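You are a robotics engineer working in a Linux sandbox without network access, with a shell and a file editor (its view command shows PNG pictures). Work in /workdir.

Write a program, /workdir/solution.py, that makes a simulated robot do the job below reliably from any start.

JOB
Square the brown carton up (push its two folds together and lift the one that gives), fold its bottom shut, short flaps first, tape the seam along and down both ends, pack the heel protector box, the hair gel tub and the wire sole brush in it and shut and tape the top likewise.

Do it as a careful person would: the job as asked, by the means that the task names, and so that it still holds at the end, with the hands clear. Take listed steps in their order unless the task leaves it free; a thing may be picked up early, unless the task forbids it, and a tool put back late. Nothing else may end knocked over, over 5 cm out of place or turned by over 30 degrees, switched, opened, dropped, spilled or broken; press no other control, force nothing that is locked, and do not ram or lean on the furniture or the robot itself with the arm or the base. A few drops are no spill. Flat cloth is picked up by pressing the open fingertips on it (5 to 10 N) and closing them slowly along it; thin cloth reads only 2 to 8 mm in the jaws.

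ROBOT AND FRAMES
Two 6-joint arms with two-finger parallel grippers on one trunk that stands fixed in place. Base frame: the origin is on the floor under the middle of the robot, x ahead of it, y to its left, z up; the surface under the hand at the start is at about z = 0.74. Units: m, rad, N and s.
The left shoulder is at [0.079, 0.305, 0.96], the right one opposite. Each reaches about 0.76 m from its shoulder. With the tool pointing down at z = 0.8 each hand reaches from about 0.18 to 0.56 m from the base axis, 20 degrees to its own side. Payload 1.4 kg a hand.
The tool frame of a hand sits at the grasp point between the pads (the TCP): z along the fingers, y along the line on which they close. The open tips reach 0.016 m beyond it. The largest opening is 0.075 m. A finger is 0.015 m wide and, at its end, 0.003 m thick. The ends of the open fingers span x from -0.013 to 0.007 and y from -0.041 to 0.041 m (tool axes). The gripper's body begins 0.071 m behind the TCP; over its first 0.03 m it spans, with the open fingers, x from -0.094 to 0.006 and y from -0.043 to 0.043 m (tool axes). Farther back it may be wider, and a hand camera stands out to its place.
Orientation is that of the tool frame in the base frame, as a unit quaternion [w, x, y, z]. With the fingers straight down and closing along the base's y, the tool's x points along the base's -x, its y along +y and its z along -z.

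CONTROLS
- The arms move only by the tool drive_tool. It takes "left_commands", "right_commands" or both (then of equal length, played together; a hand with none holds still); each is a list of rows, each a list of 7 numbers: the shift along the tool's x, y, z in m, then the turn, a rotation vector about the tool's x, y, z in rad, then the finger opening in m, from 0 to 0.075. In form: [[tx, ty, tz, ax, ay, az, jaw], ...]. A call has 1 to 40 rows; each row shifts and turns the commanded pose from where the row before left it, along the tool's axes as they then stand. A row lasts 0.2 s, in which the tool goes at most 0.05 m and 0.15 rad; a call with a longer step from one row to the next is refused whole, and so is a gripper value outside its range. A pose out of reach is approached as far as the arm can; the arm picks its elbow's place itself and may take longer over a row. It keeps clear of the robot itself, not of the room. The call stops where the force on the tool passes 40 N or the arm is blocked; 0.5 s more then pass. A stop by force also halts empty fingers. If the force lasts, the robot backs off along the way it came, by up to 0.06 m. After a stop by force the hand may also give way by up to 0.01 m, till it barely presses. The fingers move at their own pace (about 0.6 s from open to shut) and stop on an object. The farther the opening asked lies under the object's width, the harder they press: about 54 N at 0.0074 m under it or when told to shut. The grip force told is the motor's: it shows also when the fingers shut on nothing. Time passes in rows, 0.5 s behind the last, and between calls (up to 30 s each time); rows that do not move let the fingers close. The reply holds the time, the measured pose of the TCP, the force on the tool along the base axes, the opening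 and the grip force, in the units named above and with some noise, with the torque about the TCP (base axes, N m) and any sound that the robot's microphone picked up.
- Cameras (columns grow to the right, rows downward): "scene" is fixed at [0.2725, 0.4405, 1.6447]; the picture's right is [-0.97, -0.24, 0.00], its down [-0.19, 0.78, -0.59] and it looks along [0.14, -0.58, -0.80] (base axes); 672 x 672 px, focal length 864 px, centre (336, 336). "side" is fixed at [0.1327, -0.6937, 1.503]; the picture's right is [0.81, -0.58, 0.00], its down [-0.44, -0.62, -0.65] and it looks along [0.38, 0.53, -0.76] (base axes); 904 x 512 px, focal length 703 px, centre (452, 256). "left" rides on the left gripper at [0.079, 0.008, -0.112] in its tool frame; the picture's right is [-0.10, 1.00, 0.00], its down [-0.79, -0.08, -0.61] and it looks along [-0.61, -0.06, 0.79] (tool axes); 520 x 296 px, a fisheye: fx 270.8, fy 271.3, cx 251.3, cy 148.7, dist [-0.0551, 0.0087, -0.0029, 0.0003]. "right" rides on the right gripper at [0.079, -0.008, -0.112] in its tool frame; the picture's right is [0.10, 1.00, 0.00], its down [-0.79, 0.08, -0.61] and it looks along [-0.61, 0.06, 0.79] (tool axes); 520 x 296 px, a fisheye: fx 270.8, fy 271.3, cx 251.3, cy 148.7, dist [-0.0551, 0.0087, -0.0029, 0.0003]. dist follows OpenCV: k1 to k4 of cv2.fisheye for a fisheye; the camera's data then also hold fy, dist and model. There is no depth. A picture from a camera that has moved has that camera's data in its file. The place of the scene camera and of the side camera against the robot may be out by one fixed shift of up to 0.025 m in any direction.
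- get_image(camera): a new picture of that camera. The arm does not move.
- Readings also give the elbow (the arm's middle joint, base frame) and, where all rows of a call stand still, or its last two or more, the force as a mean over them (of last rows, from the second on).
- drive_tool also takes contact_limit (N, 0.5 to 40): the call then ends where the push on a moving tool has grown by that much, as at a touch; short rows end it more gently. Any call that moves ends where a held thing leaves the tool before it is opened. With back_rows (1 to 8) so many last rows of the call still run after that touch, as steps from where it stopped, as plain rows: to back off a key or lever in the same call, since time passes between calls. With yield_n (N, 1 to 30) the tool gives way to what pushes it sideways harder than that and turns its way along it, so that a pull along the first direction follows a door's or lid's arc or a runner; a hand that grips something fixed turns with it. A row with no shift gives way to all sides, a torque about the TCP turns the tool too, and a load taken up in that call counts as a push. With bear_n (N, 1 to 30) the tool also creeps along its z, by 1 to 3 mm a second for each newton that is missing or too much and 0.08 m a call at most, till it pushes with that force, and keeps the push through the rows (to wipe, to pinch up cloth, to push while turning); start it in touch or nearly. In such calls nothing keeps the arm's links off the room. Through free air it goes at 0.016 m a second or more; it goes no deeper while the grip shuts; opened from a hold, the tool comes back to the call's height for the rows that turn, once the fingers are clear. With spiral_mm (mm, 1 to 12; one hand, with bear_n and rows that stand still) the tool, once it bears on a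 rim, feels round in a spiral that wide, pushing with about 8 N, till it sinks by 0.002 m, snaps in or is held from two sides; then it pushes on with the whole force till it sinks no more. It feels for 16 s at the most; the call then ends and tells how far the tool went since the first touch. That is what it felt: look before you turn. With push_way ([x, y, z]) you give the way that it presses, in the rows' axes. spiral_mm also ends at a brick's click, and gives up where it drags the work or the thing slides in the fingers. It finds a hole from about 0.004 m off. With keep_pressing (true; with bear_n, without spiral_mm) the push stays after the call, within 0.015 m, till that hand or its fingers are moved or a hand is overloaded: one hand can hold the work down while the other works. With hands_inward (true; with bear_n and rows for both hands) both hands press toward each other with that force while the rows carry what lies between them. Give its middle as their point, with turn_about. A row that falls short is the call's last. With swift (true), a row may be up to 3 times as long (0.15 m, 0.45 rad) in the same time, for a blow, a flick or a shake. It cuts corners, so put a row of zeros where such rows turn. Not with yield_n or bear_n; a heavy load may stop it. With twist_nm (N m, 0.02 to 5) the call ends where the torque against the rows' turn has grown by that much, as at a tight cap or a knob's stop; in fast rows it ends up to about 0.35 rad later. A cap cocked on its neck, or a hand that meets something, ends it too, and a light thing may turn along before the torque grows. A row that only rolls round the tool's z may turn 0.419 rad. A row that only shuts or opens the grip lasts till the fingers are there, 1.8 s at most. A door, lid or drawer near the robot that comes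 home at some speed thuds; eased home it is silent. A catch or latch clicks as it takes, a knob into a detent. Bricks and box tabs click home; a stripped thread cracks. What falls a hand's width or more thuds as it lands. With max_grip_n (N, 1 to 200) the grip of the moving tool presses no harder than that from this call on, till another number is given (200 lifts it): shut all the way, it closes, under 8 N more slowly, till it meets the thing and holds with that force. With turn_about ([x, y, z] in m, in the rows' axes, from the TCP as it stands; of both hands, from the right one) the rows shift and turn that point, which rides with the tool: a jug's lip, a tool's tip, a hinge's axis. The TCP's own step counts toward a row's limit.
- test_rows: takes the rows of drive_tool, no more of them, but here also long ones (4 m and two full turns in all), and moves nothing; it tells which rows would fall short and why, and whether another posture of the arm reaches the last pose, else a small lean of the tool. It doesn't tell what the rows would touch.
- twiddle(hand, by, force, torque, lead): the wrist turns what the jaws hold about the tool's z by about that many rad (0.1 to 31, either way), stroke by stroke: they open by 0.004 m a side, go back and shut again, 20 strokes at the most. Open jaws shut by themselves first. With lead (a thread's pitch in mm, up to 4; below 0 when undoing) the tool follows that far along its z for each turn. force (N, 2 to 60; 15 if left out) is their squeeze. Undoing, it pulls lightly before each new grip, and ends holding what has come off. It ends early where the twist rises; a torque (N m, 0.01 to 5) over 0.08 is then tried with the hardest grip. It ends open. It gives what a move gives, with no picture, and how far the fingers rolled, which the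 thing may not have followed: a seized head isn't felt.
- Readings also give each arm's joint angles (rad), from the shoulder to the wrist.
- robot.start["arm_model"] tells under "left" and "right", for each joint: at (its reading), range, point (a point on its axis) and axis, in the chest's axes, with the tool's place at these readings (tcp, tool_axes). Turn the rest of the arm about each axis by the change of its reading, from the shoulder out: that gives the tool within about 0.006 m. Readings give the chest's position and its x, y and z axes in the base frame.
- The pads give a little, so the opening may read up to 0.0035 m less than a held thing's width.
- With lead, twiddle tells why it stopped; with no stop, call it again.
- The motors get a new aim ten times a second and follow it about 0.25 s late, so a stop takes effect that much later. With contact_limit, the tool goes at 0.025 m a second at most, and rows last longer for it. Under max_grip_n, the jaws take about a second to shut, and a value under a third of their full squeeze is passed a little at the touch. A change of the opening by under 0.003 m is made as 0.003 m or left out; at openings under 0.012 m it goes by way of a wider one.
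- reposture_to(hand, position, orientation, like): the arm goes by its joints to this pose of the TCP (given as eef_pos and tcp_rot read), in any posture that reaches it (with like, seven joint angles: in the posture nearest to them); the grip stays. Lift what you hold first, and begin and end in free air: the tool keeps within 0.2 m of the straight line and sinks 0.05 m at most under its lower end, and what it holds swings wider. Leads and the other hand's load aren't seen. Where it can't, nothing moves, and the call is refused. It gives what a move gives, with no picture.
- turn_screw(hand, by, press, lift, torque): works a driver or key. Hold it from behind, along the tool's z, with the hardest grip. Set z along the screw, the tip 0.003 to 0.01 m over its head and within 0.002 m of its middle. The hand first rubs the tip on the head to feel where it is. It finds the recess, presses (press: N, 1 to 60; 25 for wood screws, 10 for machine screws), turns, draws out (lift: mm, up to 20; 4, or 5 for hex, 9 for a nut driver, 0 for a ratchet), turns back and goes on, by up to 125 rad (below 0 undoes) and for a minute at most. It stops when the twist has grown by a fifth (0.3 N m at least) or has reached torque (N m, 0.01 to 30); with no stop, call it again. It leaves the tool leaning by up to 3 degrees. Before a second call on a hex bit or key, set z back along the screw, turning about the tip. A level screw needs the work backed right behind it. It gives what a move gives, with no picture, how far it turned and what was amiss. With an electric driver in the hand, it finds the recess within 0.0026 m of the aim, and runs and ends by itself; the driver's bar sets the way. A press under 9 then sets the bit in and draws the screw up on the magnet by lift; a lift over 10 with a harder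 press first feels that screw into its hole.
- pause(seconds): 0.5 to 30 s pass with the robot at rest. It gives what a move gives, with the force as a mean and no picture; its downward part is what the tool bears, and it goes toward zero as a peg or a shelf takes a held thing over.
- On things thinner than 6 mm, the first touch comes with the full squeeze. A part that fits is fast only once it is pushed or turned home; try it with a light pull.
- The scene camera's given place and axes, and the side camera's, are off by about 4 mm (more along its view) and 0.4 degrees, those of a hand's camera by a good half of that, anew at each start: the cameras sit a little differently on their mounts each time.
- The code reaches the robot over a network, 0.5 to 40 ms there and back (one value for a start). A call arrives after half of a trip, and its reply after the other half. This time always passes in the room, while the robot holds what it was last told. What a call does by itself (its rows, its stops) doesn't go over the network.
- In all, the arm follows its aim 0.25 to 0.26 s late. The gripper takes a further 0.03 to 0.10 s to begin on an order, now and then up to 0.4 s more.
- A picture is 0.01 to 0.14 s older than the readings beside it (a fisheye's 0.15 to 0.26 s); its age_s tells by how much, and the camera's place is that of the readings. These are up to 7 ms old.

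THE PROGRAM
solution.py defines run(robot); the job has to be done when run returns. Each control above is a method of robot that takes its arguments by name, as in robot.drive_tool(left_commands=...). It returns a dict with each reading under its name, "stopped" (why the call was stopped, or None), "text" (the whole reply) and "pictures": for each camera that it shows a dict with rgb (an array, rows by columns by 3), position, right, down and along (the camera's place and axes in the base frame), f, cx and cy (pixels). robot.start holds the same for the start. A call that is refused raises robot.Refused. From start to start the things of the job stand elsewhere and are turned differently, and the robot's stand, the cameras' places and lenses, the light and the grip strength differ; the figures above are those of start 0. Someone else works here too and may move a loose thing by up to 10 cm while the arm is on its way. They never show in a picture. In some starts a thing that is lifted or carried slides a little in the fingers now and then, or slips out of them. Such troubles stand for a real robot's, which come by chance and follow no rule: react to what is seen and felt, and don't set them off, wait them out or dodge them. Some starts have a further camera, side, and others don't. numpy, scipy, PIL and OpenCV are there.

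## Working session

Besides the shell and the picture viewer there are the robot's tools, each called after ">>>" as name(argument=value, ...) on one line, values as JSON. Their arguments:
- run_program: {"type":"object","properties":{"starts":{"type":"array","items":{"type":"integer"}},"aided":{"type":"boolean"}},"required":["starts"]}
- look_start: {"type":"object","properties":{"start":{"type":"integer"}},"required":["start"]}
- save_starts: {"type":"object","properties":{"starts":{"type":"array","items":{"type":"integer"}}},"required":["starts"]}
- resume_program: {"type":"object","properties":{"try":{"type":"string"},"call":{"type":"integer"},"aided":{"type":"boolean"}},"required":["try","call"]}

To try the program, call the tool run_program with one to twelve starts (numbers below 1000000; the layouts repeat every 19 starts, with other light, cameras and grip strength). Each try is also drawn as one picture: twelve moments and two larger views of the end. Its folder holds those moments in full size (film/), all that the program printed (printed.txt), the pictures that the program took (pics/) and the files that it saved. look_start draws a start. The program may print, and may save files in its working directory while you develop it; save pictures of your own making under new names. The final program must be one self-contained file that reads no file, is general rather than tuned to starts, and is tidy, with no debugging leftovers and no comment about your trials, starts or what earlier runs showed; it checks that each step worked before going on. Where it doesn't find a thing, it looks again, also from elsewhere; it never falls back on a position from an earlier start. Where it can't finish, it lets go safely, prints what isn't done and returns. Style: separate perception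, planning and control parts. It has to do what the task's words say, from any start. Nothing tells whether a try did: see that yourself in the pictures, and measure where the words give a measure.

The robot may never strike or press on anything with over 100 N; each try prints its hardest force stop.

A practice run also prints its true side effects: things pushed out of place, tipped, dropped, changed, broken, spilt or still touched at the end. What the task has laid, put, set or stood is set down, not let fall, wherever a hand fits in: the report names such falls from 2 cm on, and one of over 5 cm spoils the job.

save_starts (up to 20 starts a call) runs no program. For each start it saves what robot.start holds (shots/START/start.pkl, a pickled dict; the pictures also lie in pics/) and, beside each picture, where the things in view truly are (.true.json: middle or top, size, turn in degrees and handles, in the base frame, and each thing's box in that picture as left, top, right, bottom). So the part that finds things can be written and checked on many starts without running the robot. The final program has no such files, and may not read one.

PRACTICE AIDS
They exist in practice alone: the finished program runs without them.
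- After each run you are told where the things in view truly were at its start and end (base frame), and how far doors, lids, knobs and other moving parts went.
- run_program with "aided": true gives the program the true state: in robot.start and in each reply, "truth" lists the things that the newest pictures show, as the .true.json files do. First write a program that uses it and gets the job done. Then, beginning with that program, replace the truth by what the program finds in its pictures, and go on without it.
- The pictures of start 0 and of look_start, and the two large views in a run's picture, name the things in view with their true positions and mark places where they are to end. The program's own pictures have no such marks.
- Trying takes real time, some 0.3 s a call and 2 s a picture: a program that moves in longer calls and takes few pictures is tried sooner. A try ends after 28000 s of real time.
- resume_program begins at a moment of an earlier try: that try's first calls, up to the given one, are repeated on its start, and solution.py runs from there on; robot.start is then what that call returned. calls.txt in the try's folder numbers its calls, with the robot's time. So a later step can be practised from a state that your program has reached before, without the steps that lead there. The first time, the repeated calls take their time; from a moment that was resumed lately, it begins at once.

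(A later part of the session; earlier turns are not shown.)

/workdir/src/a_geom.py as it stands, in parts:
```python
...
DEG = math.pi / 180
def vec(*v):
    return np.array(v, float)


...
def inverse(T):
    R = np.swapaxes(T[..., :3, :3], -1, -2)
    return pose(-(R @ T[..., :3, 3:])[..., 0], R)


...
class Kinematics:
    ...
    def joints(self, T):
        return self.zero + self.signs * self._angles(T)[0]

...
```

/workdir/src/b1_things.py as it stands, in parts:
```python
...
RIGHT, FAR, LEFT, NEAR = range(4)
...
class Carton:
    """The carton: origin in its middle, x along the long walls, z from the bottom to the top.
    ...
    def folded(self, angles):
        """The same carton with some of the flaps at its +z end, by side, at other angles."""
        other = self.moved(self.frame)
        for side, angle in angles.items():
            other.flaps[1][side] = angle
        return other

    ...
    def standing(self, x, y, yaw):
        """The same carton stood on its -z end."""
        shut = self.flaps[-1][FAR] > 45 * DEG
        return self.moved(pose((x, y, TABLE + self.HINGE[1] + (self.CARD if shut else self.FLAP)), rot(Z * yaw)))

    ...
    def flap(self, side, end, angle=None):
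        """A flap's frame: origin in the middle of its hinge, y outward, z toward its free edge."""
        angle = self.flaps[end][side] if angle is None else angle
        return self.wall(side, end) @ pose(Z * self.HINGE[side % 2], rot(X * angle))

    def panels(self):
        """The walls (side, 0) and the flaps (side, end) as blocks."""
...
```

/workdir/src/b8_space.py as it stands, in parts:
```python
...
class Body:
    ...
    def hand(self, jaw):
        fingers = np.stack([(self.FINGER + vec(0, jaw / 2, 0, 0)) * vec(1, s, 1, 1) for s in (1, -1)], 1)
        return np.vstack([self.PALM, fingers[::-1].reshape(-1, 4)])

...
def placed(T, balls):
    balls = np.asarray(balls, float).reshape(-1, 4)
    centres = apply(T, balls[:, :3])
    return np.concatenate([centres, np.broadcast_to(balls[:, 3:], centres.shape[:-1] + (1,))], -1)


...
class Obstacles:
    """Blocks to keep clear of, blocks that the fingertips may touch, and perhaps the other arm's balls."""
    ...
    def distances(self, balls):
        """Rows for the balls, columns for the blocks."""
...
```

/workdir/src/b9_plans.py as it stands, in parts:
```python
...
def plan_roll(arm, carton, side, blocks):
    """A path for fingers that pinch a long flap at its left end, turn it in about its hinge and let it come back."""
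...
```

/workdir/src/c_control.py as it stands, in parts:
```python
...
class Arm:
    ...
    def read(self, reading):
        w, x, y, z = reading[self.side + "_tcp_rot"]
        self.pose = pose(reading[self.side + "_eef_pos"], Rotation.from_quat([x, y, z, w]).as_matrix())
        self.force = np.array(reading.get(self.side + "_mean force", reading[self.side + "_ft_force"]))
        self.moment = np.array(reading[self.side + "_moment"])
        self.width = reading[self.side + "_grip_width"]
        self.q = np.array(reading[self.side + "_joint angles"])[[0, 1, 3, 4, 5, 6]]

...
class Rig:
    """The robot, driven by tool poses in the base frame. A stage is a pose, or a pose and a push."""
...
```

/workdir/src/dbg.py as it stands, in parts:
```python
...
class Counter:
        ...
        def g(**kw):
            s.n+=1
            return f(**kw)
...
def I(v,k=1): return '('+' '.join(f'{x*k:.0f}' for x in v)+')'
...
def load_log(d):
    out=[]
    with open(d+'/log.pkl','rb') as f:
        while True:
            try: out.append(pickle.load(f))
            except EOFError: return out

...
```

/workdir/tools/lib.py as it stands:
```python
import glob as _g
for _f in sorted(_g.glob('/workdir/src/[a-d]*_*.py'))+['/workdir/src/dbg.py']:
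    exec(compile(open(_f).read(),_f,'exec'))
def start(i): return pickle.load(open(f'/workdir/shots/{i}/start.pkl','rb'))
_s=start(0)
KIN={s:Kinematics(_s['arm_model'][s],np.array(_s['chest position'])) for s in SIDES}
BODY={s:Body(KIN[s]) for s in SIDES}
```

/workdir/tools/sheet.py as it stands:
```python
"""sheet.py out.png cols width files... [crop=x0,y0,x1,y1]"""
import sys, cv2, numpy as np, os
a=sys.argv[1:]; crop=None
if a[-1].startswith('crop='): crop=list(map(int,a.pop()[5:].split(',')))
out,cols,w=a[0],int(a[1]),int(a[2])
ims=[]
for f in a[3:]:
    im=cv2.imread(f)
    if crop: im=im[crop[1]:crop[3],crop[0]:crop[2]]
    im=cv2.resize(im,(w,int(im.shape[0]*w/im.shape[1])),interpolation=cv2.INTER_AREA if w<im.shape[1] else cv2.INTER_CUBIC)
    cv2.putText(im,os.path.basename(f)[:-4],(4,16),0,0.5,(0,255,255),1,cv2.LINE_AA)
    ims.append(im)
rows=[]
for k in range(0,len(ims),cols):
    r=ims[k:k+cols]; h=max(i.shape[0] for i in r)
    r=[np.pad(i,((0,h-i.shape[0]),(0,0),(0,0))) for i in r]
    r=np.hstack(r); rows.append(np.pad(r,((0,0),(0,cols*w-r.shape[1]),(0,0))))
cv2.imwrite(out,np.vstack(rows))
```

```bash
cd /workdir && ls runs/064_start0/pics | grep -c . ; grep -n "get_image" runs/064_start0/calls.txt | tail -22 | tr '\n' ' '; ls runs/064_start0/pics | grep png | tail -22 | tr '\n' ' '; cat > tmp/t.py <<'E'
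exec(open('/workdir/tools/lib.py').read())
lg=load_log('runs/064_start0')
for e in lg:
    if 153<e['t']<162 or 173<e['t']<184:
        l=e['left']; u=vec(math.cos(-51*DEG),math.sin(-51*DEG),0); C=np.column_stack([u,np.cross(Z,u),Z])
        print(e['t'],I(l['q']/DEG),'dq',I((KIN['left'].joints(l['told'])-l['q'])/DEG),'z',I(l['pose'][:3,2]@C,100),'x',I(l['pose'][:3,0]@C,100),'M',I(l['M']@C,100),'F',I(l['F']@C),l['w'])
E
python3 tmp/t.py
```

```text
80
176:176 159.3 s get_image 178:178 160.4 s get_image 182:182 164.8 s get_image 183:183 164.8 s get_image 184:184 164.8 s get_image 192:192 172.8 s get_image 193:193 172.8 s get_image 194:194 172.9 s get_image 197:197 175.2 s get_image 199:199 176.6 s get_image 201:201 177.9 s get_image 203:203 179.1 s get_image 205:205 180.7 s get_image 209:209 185.5 s get_image 210:210 185.5 s get_image 211:211 185.5 s get_image 221:221 199.1 s get_image 225:225 201.7 s get_image 229:229 204.1 s get_image 231:231 204.8 s get_image 233:233 206.1 s get_image 235:235 206.8 s get_image 202_scene.png 204_scene.png 208_scene.png 209_side.png 210_scene.png 218_scene.png 219_side.png 220_scene.png 223_scene.png 225_scene.png 227_scene.png 229_scene.png 231_scene.png 235_scene.png 236_side.png 237_scene.png 248_scene.png 252_scene.png 256_scene.png 258_scene.png 260_scene.png 262_scene.png 154.2 (69 25 104 -13 105 6) dq (0 -0 -0 -0 0 -0) z (91 -2 -42) x (-42 2 -91) M (-5 8 -1) F (-1 1 0) 0.0027
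155.7 (61 24 109 -19 89 21) dq (-0 3 3 8 -0 0) z (90 -17 -40) x (-43 -29 -86) M (22 7 18) F (2 -1 8) 0.0027
157.0 (54 26 114 -30 75 39) dq (-0 3 2 8 1 -0) z (90 -31 -32) x (-44 -58 -69) M (20 7 5) F (3 -1 6) 0.0027
158.2 (50 31 116 -42 67 52) dq (0 3 2 8 1 -1) z (89 -38 -24) x (-45 -73 -51) M (6 -1 -4) F (2 0 9) 0.0027
159.3 (47 36 117 -57 63 62) dq (1 5 2 9 -1 3) z (92 -39 -9) x (-39 -82 -42) M (151 102 36) F (-5 2 14) 0.0027
160.4 (46 46 117 -71 60 81) dq (0 3 2 9 -1 -0) z (90 -43 -4) x (-43 -89 -13) M (11 -29 -3) F (2 0 6) 0.0027
175.2 (56 26 114 -36 98 -17) dq (0 3 2 9 0 -1) z (97 6 -24) x (-25 32 -91) M (-24 2 -21) F (-3 2 8) 0.0027
176.6 (62 31 114 -44 109 -38) dq (0 3 2 9 0 0) z (97 14 -19) x (-24 64 -73) M (-18 -1 0) F (-1 1 7) 0.0027
177.9 (65 35 114 -51 113 -49) dq (-0 4 2 8 1 -2) z (98 17 -13) x (-21 77 -60) M (-92 71 -25) F (-5 1 9) 0.0027
179.0 (68 40 114 -63 116 -62) dq (-1 5 2 11 2 -4) z (99 15 -0) x (-14 87 -47) M (-133 115 -20) F (-4 -3 14) 0.0027
180.7 (70 46 112 -75 116 -76) dq (-0 -0 -0 0 -0 0) z (99 12 12) x (-8 95 -29) M (-21 35 2) F (0 1 1) 0.0027
183.2 (63 33 113 -49 114 -47) dq (0 0 1 2 -2 2) z (97 21 -12) x (-23 73 -64) M (1 -2 -5) F (1 0 -1) 0.0023
```

```bash
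cd /workdir && python3 tools/sheet.py tmp/v.png 3 440 runs/064_start0/pics/202_scene.png runs/064_start0/pics/227_scene.png runs/064_start0/pics/229_scene.png crop=250,40,560,350
```

```text
(no output)
```

View /workdir/tmp/v.png

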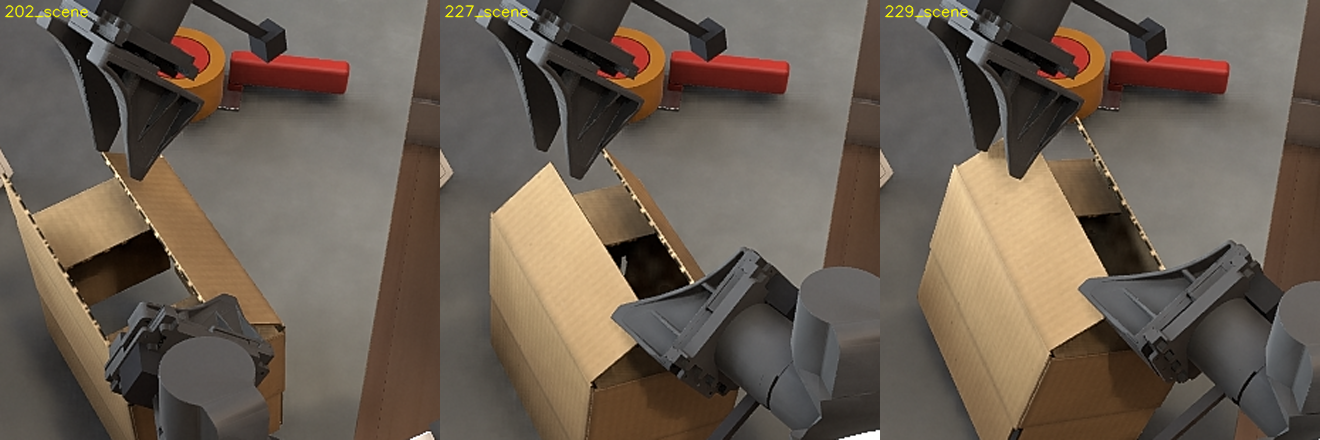

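```bash
cd /workdir && cat > tmp/t.py <<'E'
exec(open('/workdir/tools/lib.py').read())
class Rb: start=start(0)
rig=Rig(Rb); L,R=rig.arms
for side,c in ((NEAR,Carton(np.eye(4),2*DEG).standing(0.399,-0.224,-53*DEG).folded({LEFT:92*DEG,RIGHT:17*DEG})),(FAR,Carton(np.eye(4),2*DEG).standing(0.412,-0.231,-52*DEG).folded({LEFT:92*DEG,RIGHT:87*DEG,NEAR:39*DEG}))):
    p=plan_roll(L,c,side,[]); g=inverse(c.flap(side,1))@p[1][0]; print(side,I(g[:3,2],100),I(g[:3,0],100))
    for a in range(40,90,5):
        s=c.folded({side:a*DEG}); P=s.panels(); keys=[k for k in P if k!=(side,1)]
        d=Obstacles([P[k] for k in keys]).distances(placed(s.flap(side,1)@g,L.body.hand(0.003)))
        w=np.unravel_index(d.argmin(),d.shape); print(a,keys[w[1]],I(L.body.hand(0.003)[w[0]],1000),I([d.min()],1000),end=' | ')
    print()
E
python3 tmp/t.py
```

```text
3 (-91 0 -42) (42 -0 -91)
40 (1, 1) (-77 26 -84 19) (28) | 45 (1, 1) (-77 26 -84 19) (19) | 50 (1, 1) (-77 26 -84 19) (13) | 55 (1, 1) (-68 10 -60 13) (6) | 60 (1, 1) (-68 10 -60 13) (1) | 65 (1, 1) (-68 10 -60 13) (-1) | 70 (1, 1) (-68 10 -60 13) (-2) | 75 (1, 1) (-68 10 -60 13) (-2) | 80 (2, 1) (-8 8 -24 10) (-4) | 85 (2, 1) (-8 8 -24 10) (-10) | 
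1 (97 0 -26) (-26 -0 -97)
40 (3, 1) (-40 -10 -56 13) (20) | 45 (3, 1) (-40 -10 -56 13) (13) | 50 (3, 1) (-40 -10 -56 13) (9) | 55 (3, 1) (-40 -10 -56 13) (7) | 60 (3, 1) (-40 -10 -56 13) (7) | 65 (3, 1) (-40 10 -56 13) (7) | 70 (2, 1) (-9 -8 -33 11) (6) | 75 (2, 1) (-9 -8 -33 11) (1) | 80 (2, 1) (-8 -8 -24 10) (-5) | 85 (2, 1) (-8 -8 -24 10) (-10) | 
```

```bash
cd /workdir; ls; ls src exp tools; wc -l src/*
```

```text
__pycache__
exp
pics
runs
shots
solution.py
src
start0
states
tmp
tools
exp:
clasp_old.py
close.py
e1.py
e2.py
e3.py
f1.py
f2.py
f3.py
f4.py
g1.py
g2.py
gun.py
h1.py
j1.py
j2.py
k1.py
old_b9_ctx8.py
old_d_ctx8.py
p1.py
s1.py
s2.py
t1.py
t2.py
t3.py

src:
a_geom.py
b0_camera.py
b1_things.py
b8_space.py
b9_plans.py
c_control.py
d_steps.py
dbg.py

tools:
crop.py
layouts.py
lib.py
mk.sh
overview.py
sheet.py
  170 src/a_geom.py
   62 src/b0_camera.py
   91 src/b1_things.py
  144 src/b8_space.py
  273 src/b9_plans.py
  207 src/c_control.py
  165 src/d_steps.py
  192 src/dbg.py
 1304 total
```

```bash
cd /workdir; cat src/a_geom.py src/b1_things.py
```

```text
import math

import cv2
import numpy as np
from scipy import ndimage, optimize
from scipy.spatial.transform import Rotation

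# =============================================================================
# Geometry
# =============================================================================

X, Y, Z = np.eye(3)
DEG = math.pi / 180


def vec(*v):
    return np.array(v, float)


def unit(v):
    v = np.asarray(v, float)
    return v / np.linalg.norm(v, axis=-1, keepdims=True)


def wrap(a):
    return (a + math.pi) % (2 * math.pi) - math.pi


def rot(turn):
    """The matrix of a rotation vector, or a stack of them."""
    turn = np.asarray(turn, float)
    if turn.ndim == 1:
        return cv2.Rodrigues(turn)[0]
    return Rotation.from_rotvec(turn.reshape(-1, 3)).as_matrix().reshape(*turn.shape, 3)


def rotvec(R):
    return Rotation.from_matrix(R).as_rotvec()


def pose(p=(0, 0, 0), R=np.eye(3)):
    p = np.asarray(p, float)
    T = np.zeros(np.broadcast_shapes(p.shape[:-1], R.shape[:-2]) + (4, 4))
    T[..., :3, :3], T[..., :3, 3], T[..., 3, 3] = R, p, 1
    return T


def inverse(T):
    R = np.swapaxes(T[..., :3, :3], -1, -2)
    return pose(-(R @ T[..., :3, 3:])[..., 0], R)


def apply(T, points):
    """Points moved by a pose; a stack of poses gives a stack of results."""
    points = np.asarray(points, float)
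    shift = T[..., :3, 3] if points.ndim == 1 else T[..., None, :3, 3]
    return points @ np.swapaxes(T[..., :3, :3], -1, -2) + shift


def shifted(T, shift):
    return pose(T[..., :3, 3] + shift, T[..., :3, :3])


def turn_about(point, turn):
    R = rot(turn)
    return pose(point - R @ point, R)


def blend(A, B, s):
    turn = rotvec(A[:3, :3].T @ B[:3, :3])
    return pose((1 - s) * A[:3, 3] + s * B[:3, 3], A[:3, :3] @ rot(s * turn))


def gap(A, B):
    """Distance and angle between two poses."""
    return (float(np.linalg.norm(A[:3, 3] - B[:3, 3])),
            float(np.linalg.norm(rotvec(A[:3, :3].T @ B[:3, :3]))))


def yaw_of(T):
    return math.atan2(T[1, 0], T[0, 0])


def axes(z, y):
    """Tool axes with the fingers along z, closing along y as nearly as can be."""
    z = unit(z)
    x = unit(np.cross(y, z))
    return np.stack(np.broadcast_arrays(x, np.cross(z, x), z), -1)


def hand(yaw=0.0, pitch=0.0, lean=0.0):
    """Fingers down, facing yaw; then their tips swung forward (pitch) and to the left (lean)."""
    return rot(Z * yaw) @ rot(X * lean) @ rot(-Y * pitch) @ np.diag([-1.0, 1.0, -1.0])


class Kinematics:
    """Closed-form model of one arm, with the measures that the robot tells."""

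    def __init__(self, model, chest):
        used = [0, 1, 3, 4, 5, 6]
        self.at = np.array(model["at"])[used]
        self.limits = np.array(model["range"])[used]
        self.points = np.array(model["point"])[used] + chest
        self.axes = np.array([unit(a) for a in np.array(model["axis"])[used]])
        self.twists = np.zeros((6, 4, 4))
        self.twists[:, :3, :3] = np.cross(np.eye(3), self.axes[:, None])
        self.twists[:, :3, 3] = np.cross(self.points, self.axes)
        self.home = pose(np.array(model["tcp"]) + chest,
                         Rotation.from_matrix(np.array(model["tool_axes"]).T).as_matrix())
        base, shoulder, elbow, wrist, _, roll = self.points
        along = self.home[:3, 2]
        centre = roll + along * ((self.points[4] - roll) @ along)
        self.centre = apply(inverse(self.home), centre)
        self.base = base
        self.shoulder = (np.linalg.norm((shoulder - base)[:2]), shoulder[2])
        self.links = [np.linalg.norm(b - a) for a, b in ((shoulder, elbow), (elbow, wrist), (wrist, centre))]
        self.signs, self.zero = np.ones(6), np.zeros(6)
        angles = self._angles(self.home)[0]
        for i in range(6):
            moved = self.forward(self.at + 0.05 * np.eye(6)[i])
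            self.signs[i] = np.sign(self._angles(moved)[0][i] - angles[i])
        self.zero = self.at - self.signs * angles

    def frames(self, q):
        """The rigid motion of every link away from the posture of the model."""
        turns = (q - self.at)[..., None, None]
        steps = np.eye(4) + np.sin(turns) * self.twists + (1 - np.cos(turns)) * (self.twists @ self.twists)
        for i in range(1, 6):
            steps[..., i, :, :] = steps[..., i - 1, :, :] @ steps[..., i, :, :]
        return steps

    def forward(self, q):
        return self.frames(q)[..., -1, :, :] @ self.home

    def jacobian(self, q, point):
        """Six columns: how a point on the tool shifts (top) and the tool turns (bottom) with each joint."""
        frames = self.frames(q)
        axis = (frames[..., :3, :3] @ self.axes[:, :, None])[..., 0]
        on_axis = (frames[..., :3, :3] @ self.points[:, :, None])[..., 0] + frames[..., :3, 3]
        return np.swapaxes(np.concatenate([np.cross(axis, point[..., None, :] - on_axis), axis], -1), -1, -2)

    def _angles(self, T):
        """Angles of the links in the arm's plane, and how much stretch is left (m)."""
        centre = apply(T, self.centre) - self.base * vec(1, 1, 0)
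        heading = np.arctan2(centre[..., 1], centre[..., 0])
        local = rot(-heading[..., None] * Z) @ T[..., :3, :3]
        x, z = local[..., 0], local[..., 2]
        third = np.arctan2(z[..., 0], z[..., 2]) % (2 * math.pi)
        swing = np.arcsin(np.clip(z[..., 1], -1, 1))
        normal = np.cos(third)[..., None] * X - np.sin(third)[..., None] * Z
        roll = np.arctan2((np.cross(normal, x) * z).sum(-1), (normal * x).sum(-1))
        a, b, c = self.links
        r = np.hypot(centre[..., 0], centre[..., 1]) - self.shoulder[0] - c * np.sin(third)
        h = centre[..., 2] - self.shoulder[1] - c * np.cos(third)
        d = np.hypot(r, h)
        bend = np.arccos(np.clip((d * d - a * a - b * b) / (2 * a * b), -1, 1))
        first = np.arctan2(r, h) - np.arctan2(b * np.sin(bend), a + b * np.cos(bend))
        return np.stack([heading, first, bend, wrap(third - first - bend), swing, roll], -1), a + b - d

    def joints(self, T):
        return self.zero + self.signs * self._angles(T)[0]

    def slack(self, q):
        """How far (rad) a posture is from the nearest joint limit, or from a straight elbow."""
        return np.minimum(np.minimum(q - self.limits[:, 0], self.limits[:, 1] - q).min(-1), q[..., 2] - 0.3)

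    def margin(self, T):
        """The slack at a tool pose; below 0 the pose is out of reach."""
        angles, stretch = self._angles(T)
        return np.minimum(self.slack(self.zero + self.signs * angles), 50 * stretch - 0.1)


TABLE = 0.74
RIGHT, FAR, LEFT, NEAR = range(4)


class Block:
    """A box that the arms keep clear of."""

    def __init__(self, frame, size):
        self.frame, self.half = frame, np.asarray(size, float) / 2


TABLE_TOP = Block(pose((0.73, 0, TABLE - 0.05)), (1.0, 2.4, 0.1))


class Carton:
    """The carton: origin in its middle, x along the long walls, z from the bottom to the top.

    Sides 0 to 3 face +x, +y, -x and -y. The ends are -1 (bottom) and 1 (top). The skew is how far the short walls
    are from square, and a flap's angle counts inward from the plane of its wall.
    """

    LENGTH, WIDTH, CARD, FLAP = 0.2, 0.13, 0.0036, 0.066
    HINGE = (0.0443, 0.0482)  # from the middle to the flaps of a short and of a long wall

    def __init__(self, frame, skew=0.0, flaps=None):
        self.frame, self.skew = frame, skew
        self.flaps = {end: np.zeros(4) if flaps is None else np.array(flaps[end], float) for end in (-1, 1)}

    def moved(self, frame):
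        return Carton(frame, self.skew, self.flaps)

    def folded(self, angles):
        """The same carton with some of the flaps at its +z end, by side, at other angles."""
        other = self.moved(self.frame)
        for side, angle in angles.items():
            other.flaps[1][side] = angle
        return other

    @classmethod
    def lying(cls, x, y, yaw, skew=0.0):
        """The carton on its near wall, whose middle is at x and y, with the +z end to the right of its x."""
        turn = rot(Z * yaw) @ rot(X * math.pi / 2)
        middle = vec(math.sin(skew), math.cos(skew), 0) * cls.WIDTH / 2 + Y * cls.CARD
        return cls(pose(vec(x, y, TABLE) + turn @ middle, turn), skew)

    def standing(self, x, y, yaw):
        """The same carton stood on its -z end."""
        shut = self.flaps[-1][FAR] > 45 * DEG
        return self.moved(pose((x, y, TABLE + self.HINGE[1] + (self.CARD if shut else self.FLAP)), rot(Z * yaw)))

    def flipped(self):
        """The same carton with the names of its two ends exchanged."""
        flaps = {end: self.flaps[-end][[RIGHT, NEAR, LEFT, FAR]] for end in (-1, 1)}
        return Carton(self.frame @ pose(R=rot(X * math.pi)), -self.skew, flaps)

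    def reversed(self):
        """The same carton with the names of its opposite sides exchanged."""
        return Carton(self.frame @ pose(R=rot(Z * math.pi)), self.skew, {end: np.roll(self.flaps[end], 2) for end in (-1, 1)})

    @property
    def foot(self):
        """Of a lying carton: x, y and yaw of the wall that it lies on."""
        return (*self.wall(NEAR)[:2, 3], yaw_of(self.frame))

    def span(self, side):
        return self.LENGTH if side % 2 else self.WIDTH

    def wall(self, side, end=1):
        """A wall's frame: origin in the middle of its inner face, y outward, z toward that end."""
        sin, cos = math.sin(self.skew), math.cos(self.skew)
        sign = 1 if side < 2 else -1
        middle, out = (vec(sin, cos, 0) * self.WIDTH / 2, Y) if side % 2 else (X * self.LENGTH / 2, vec(cos, -sin, 0))
        return self.frame @ pose(sign * middle, axes(Z * end, sign * out))

    def flap(self, side, end, angle=None):
        """A flap's frame: origin in the middle of its hinge, y outward, z toward its free edge."""
        angle = self.flaps[end][side] if angle is None else angle
        return self.wall(side, end) @ pose(Z * self.HINGE[side % 2], rot(X * angle))

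    def panels(self):
        """The walls (side, 0) and the flaps (side, end) as blocks."""
        out = {}
        for side in range(4):
            out[side, 0] = Block(self.wall(side) @ pose(Y * self.CARD / 2),
                                 (self.span(side), self.CARD, 2 * self.HINGE[side % 2]))
            for end in (-1, 1):
                out[side, end] = Block(self.flap(side, end) @ pose((0, self.CARD / 2, self.FLAP / 2)),
                                       (self.span(side) - 0.005, self.CARD, self.FLAP))
        return out
```

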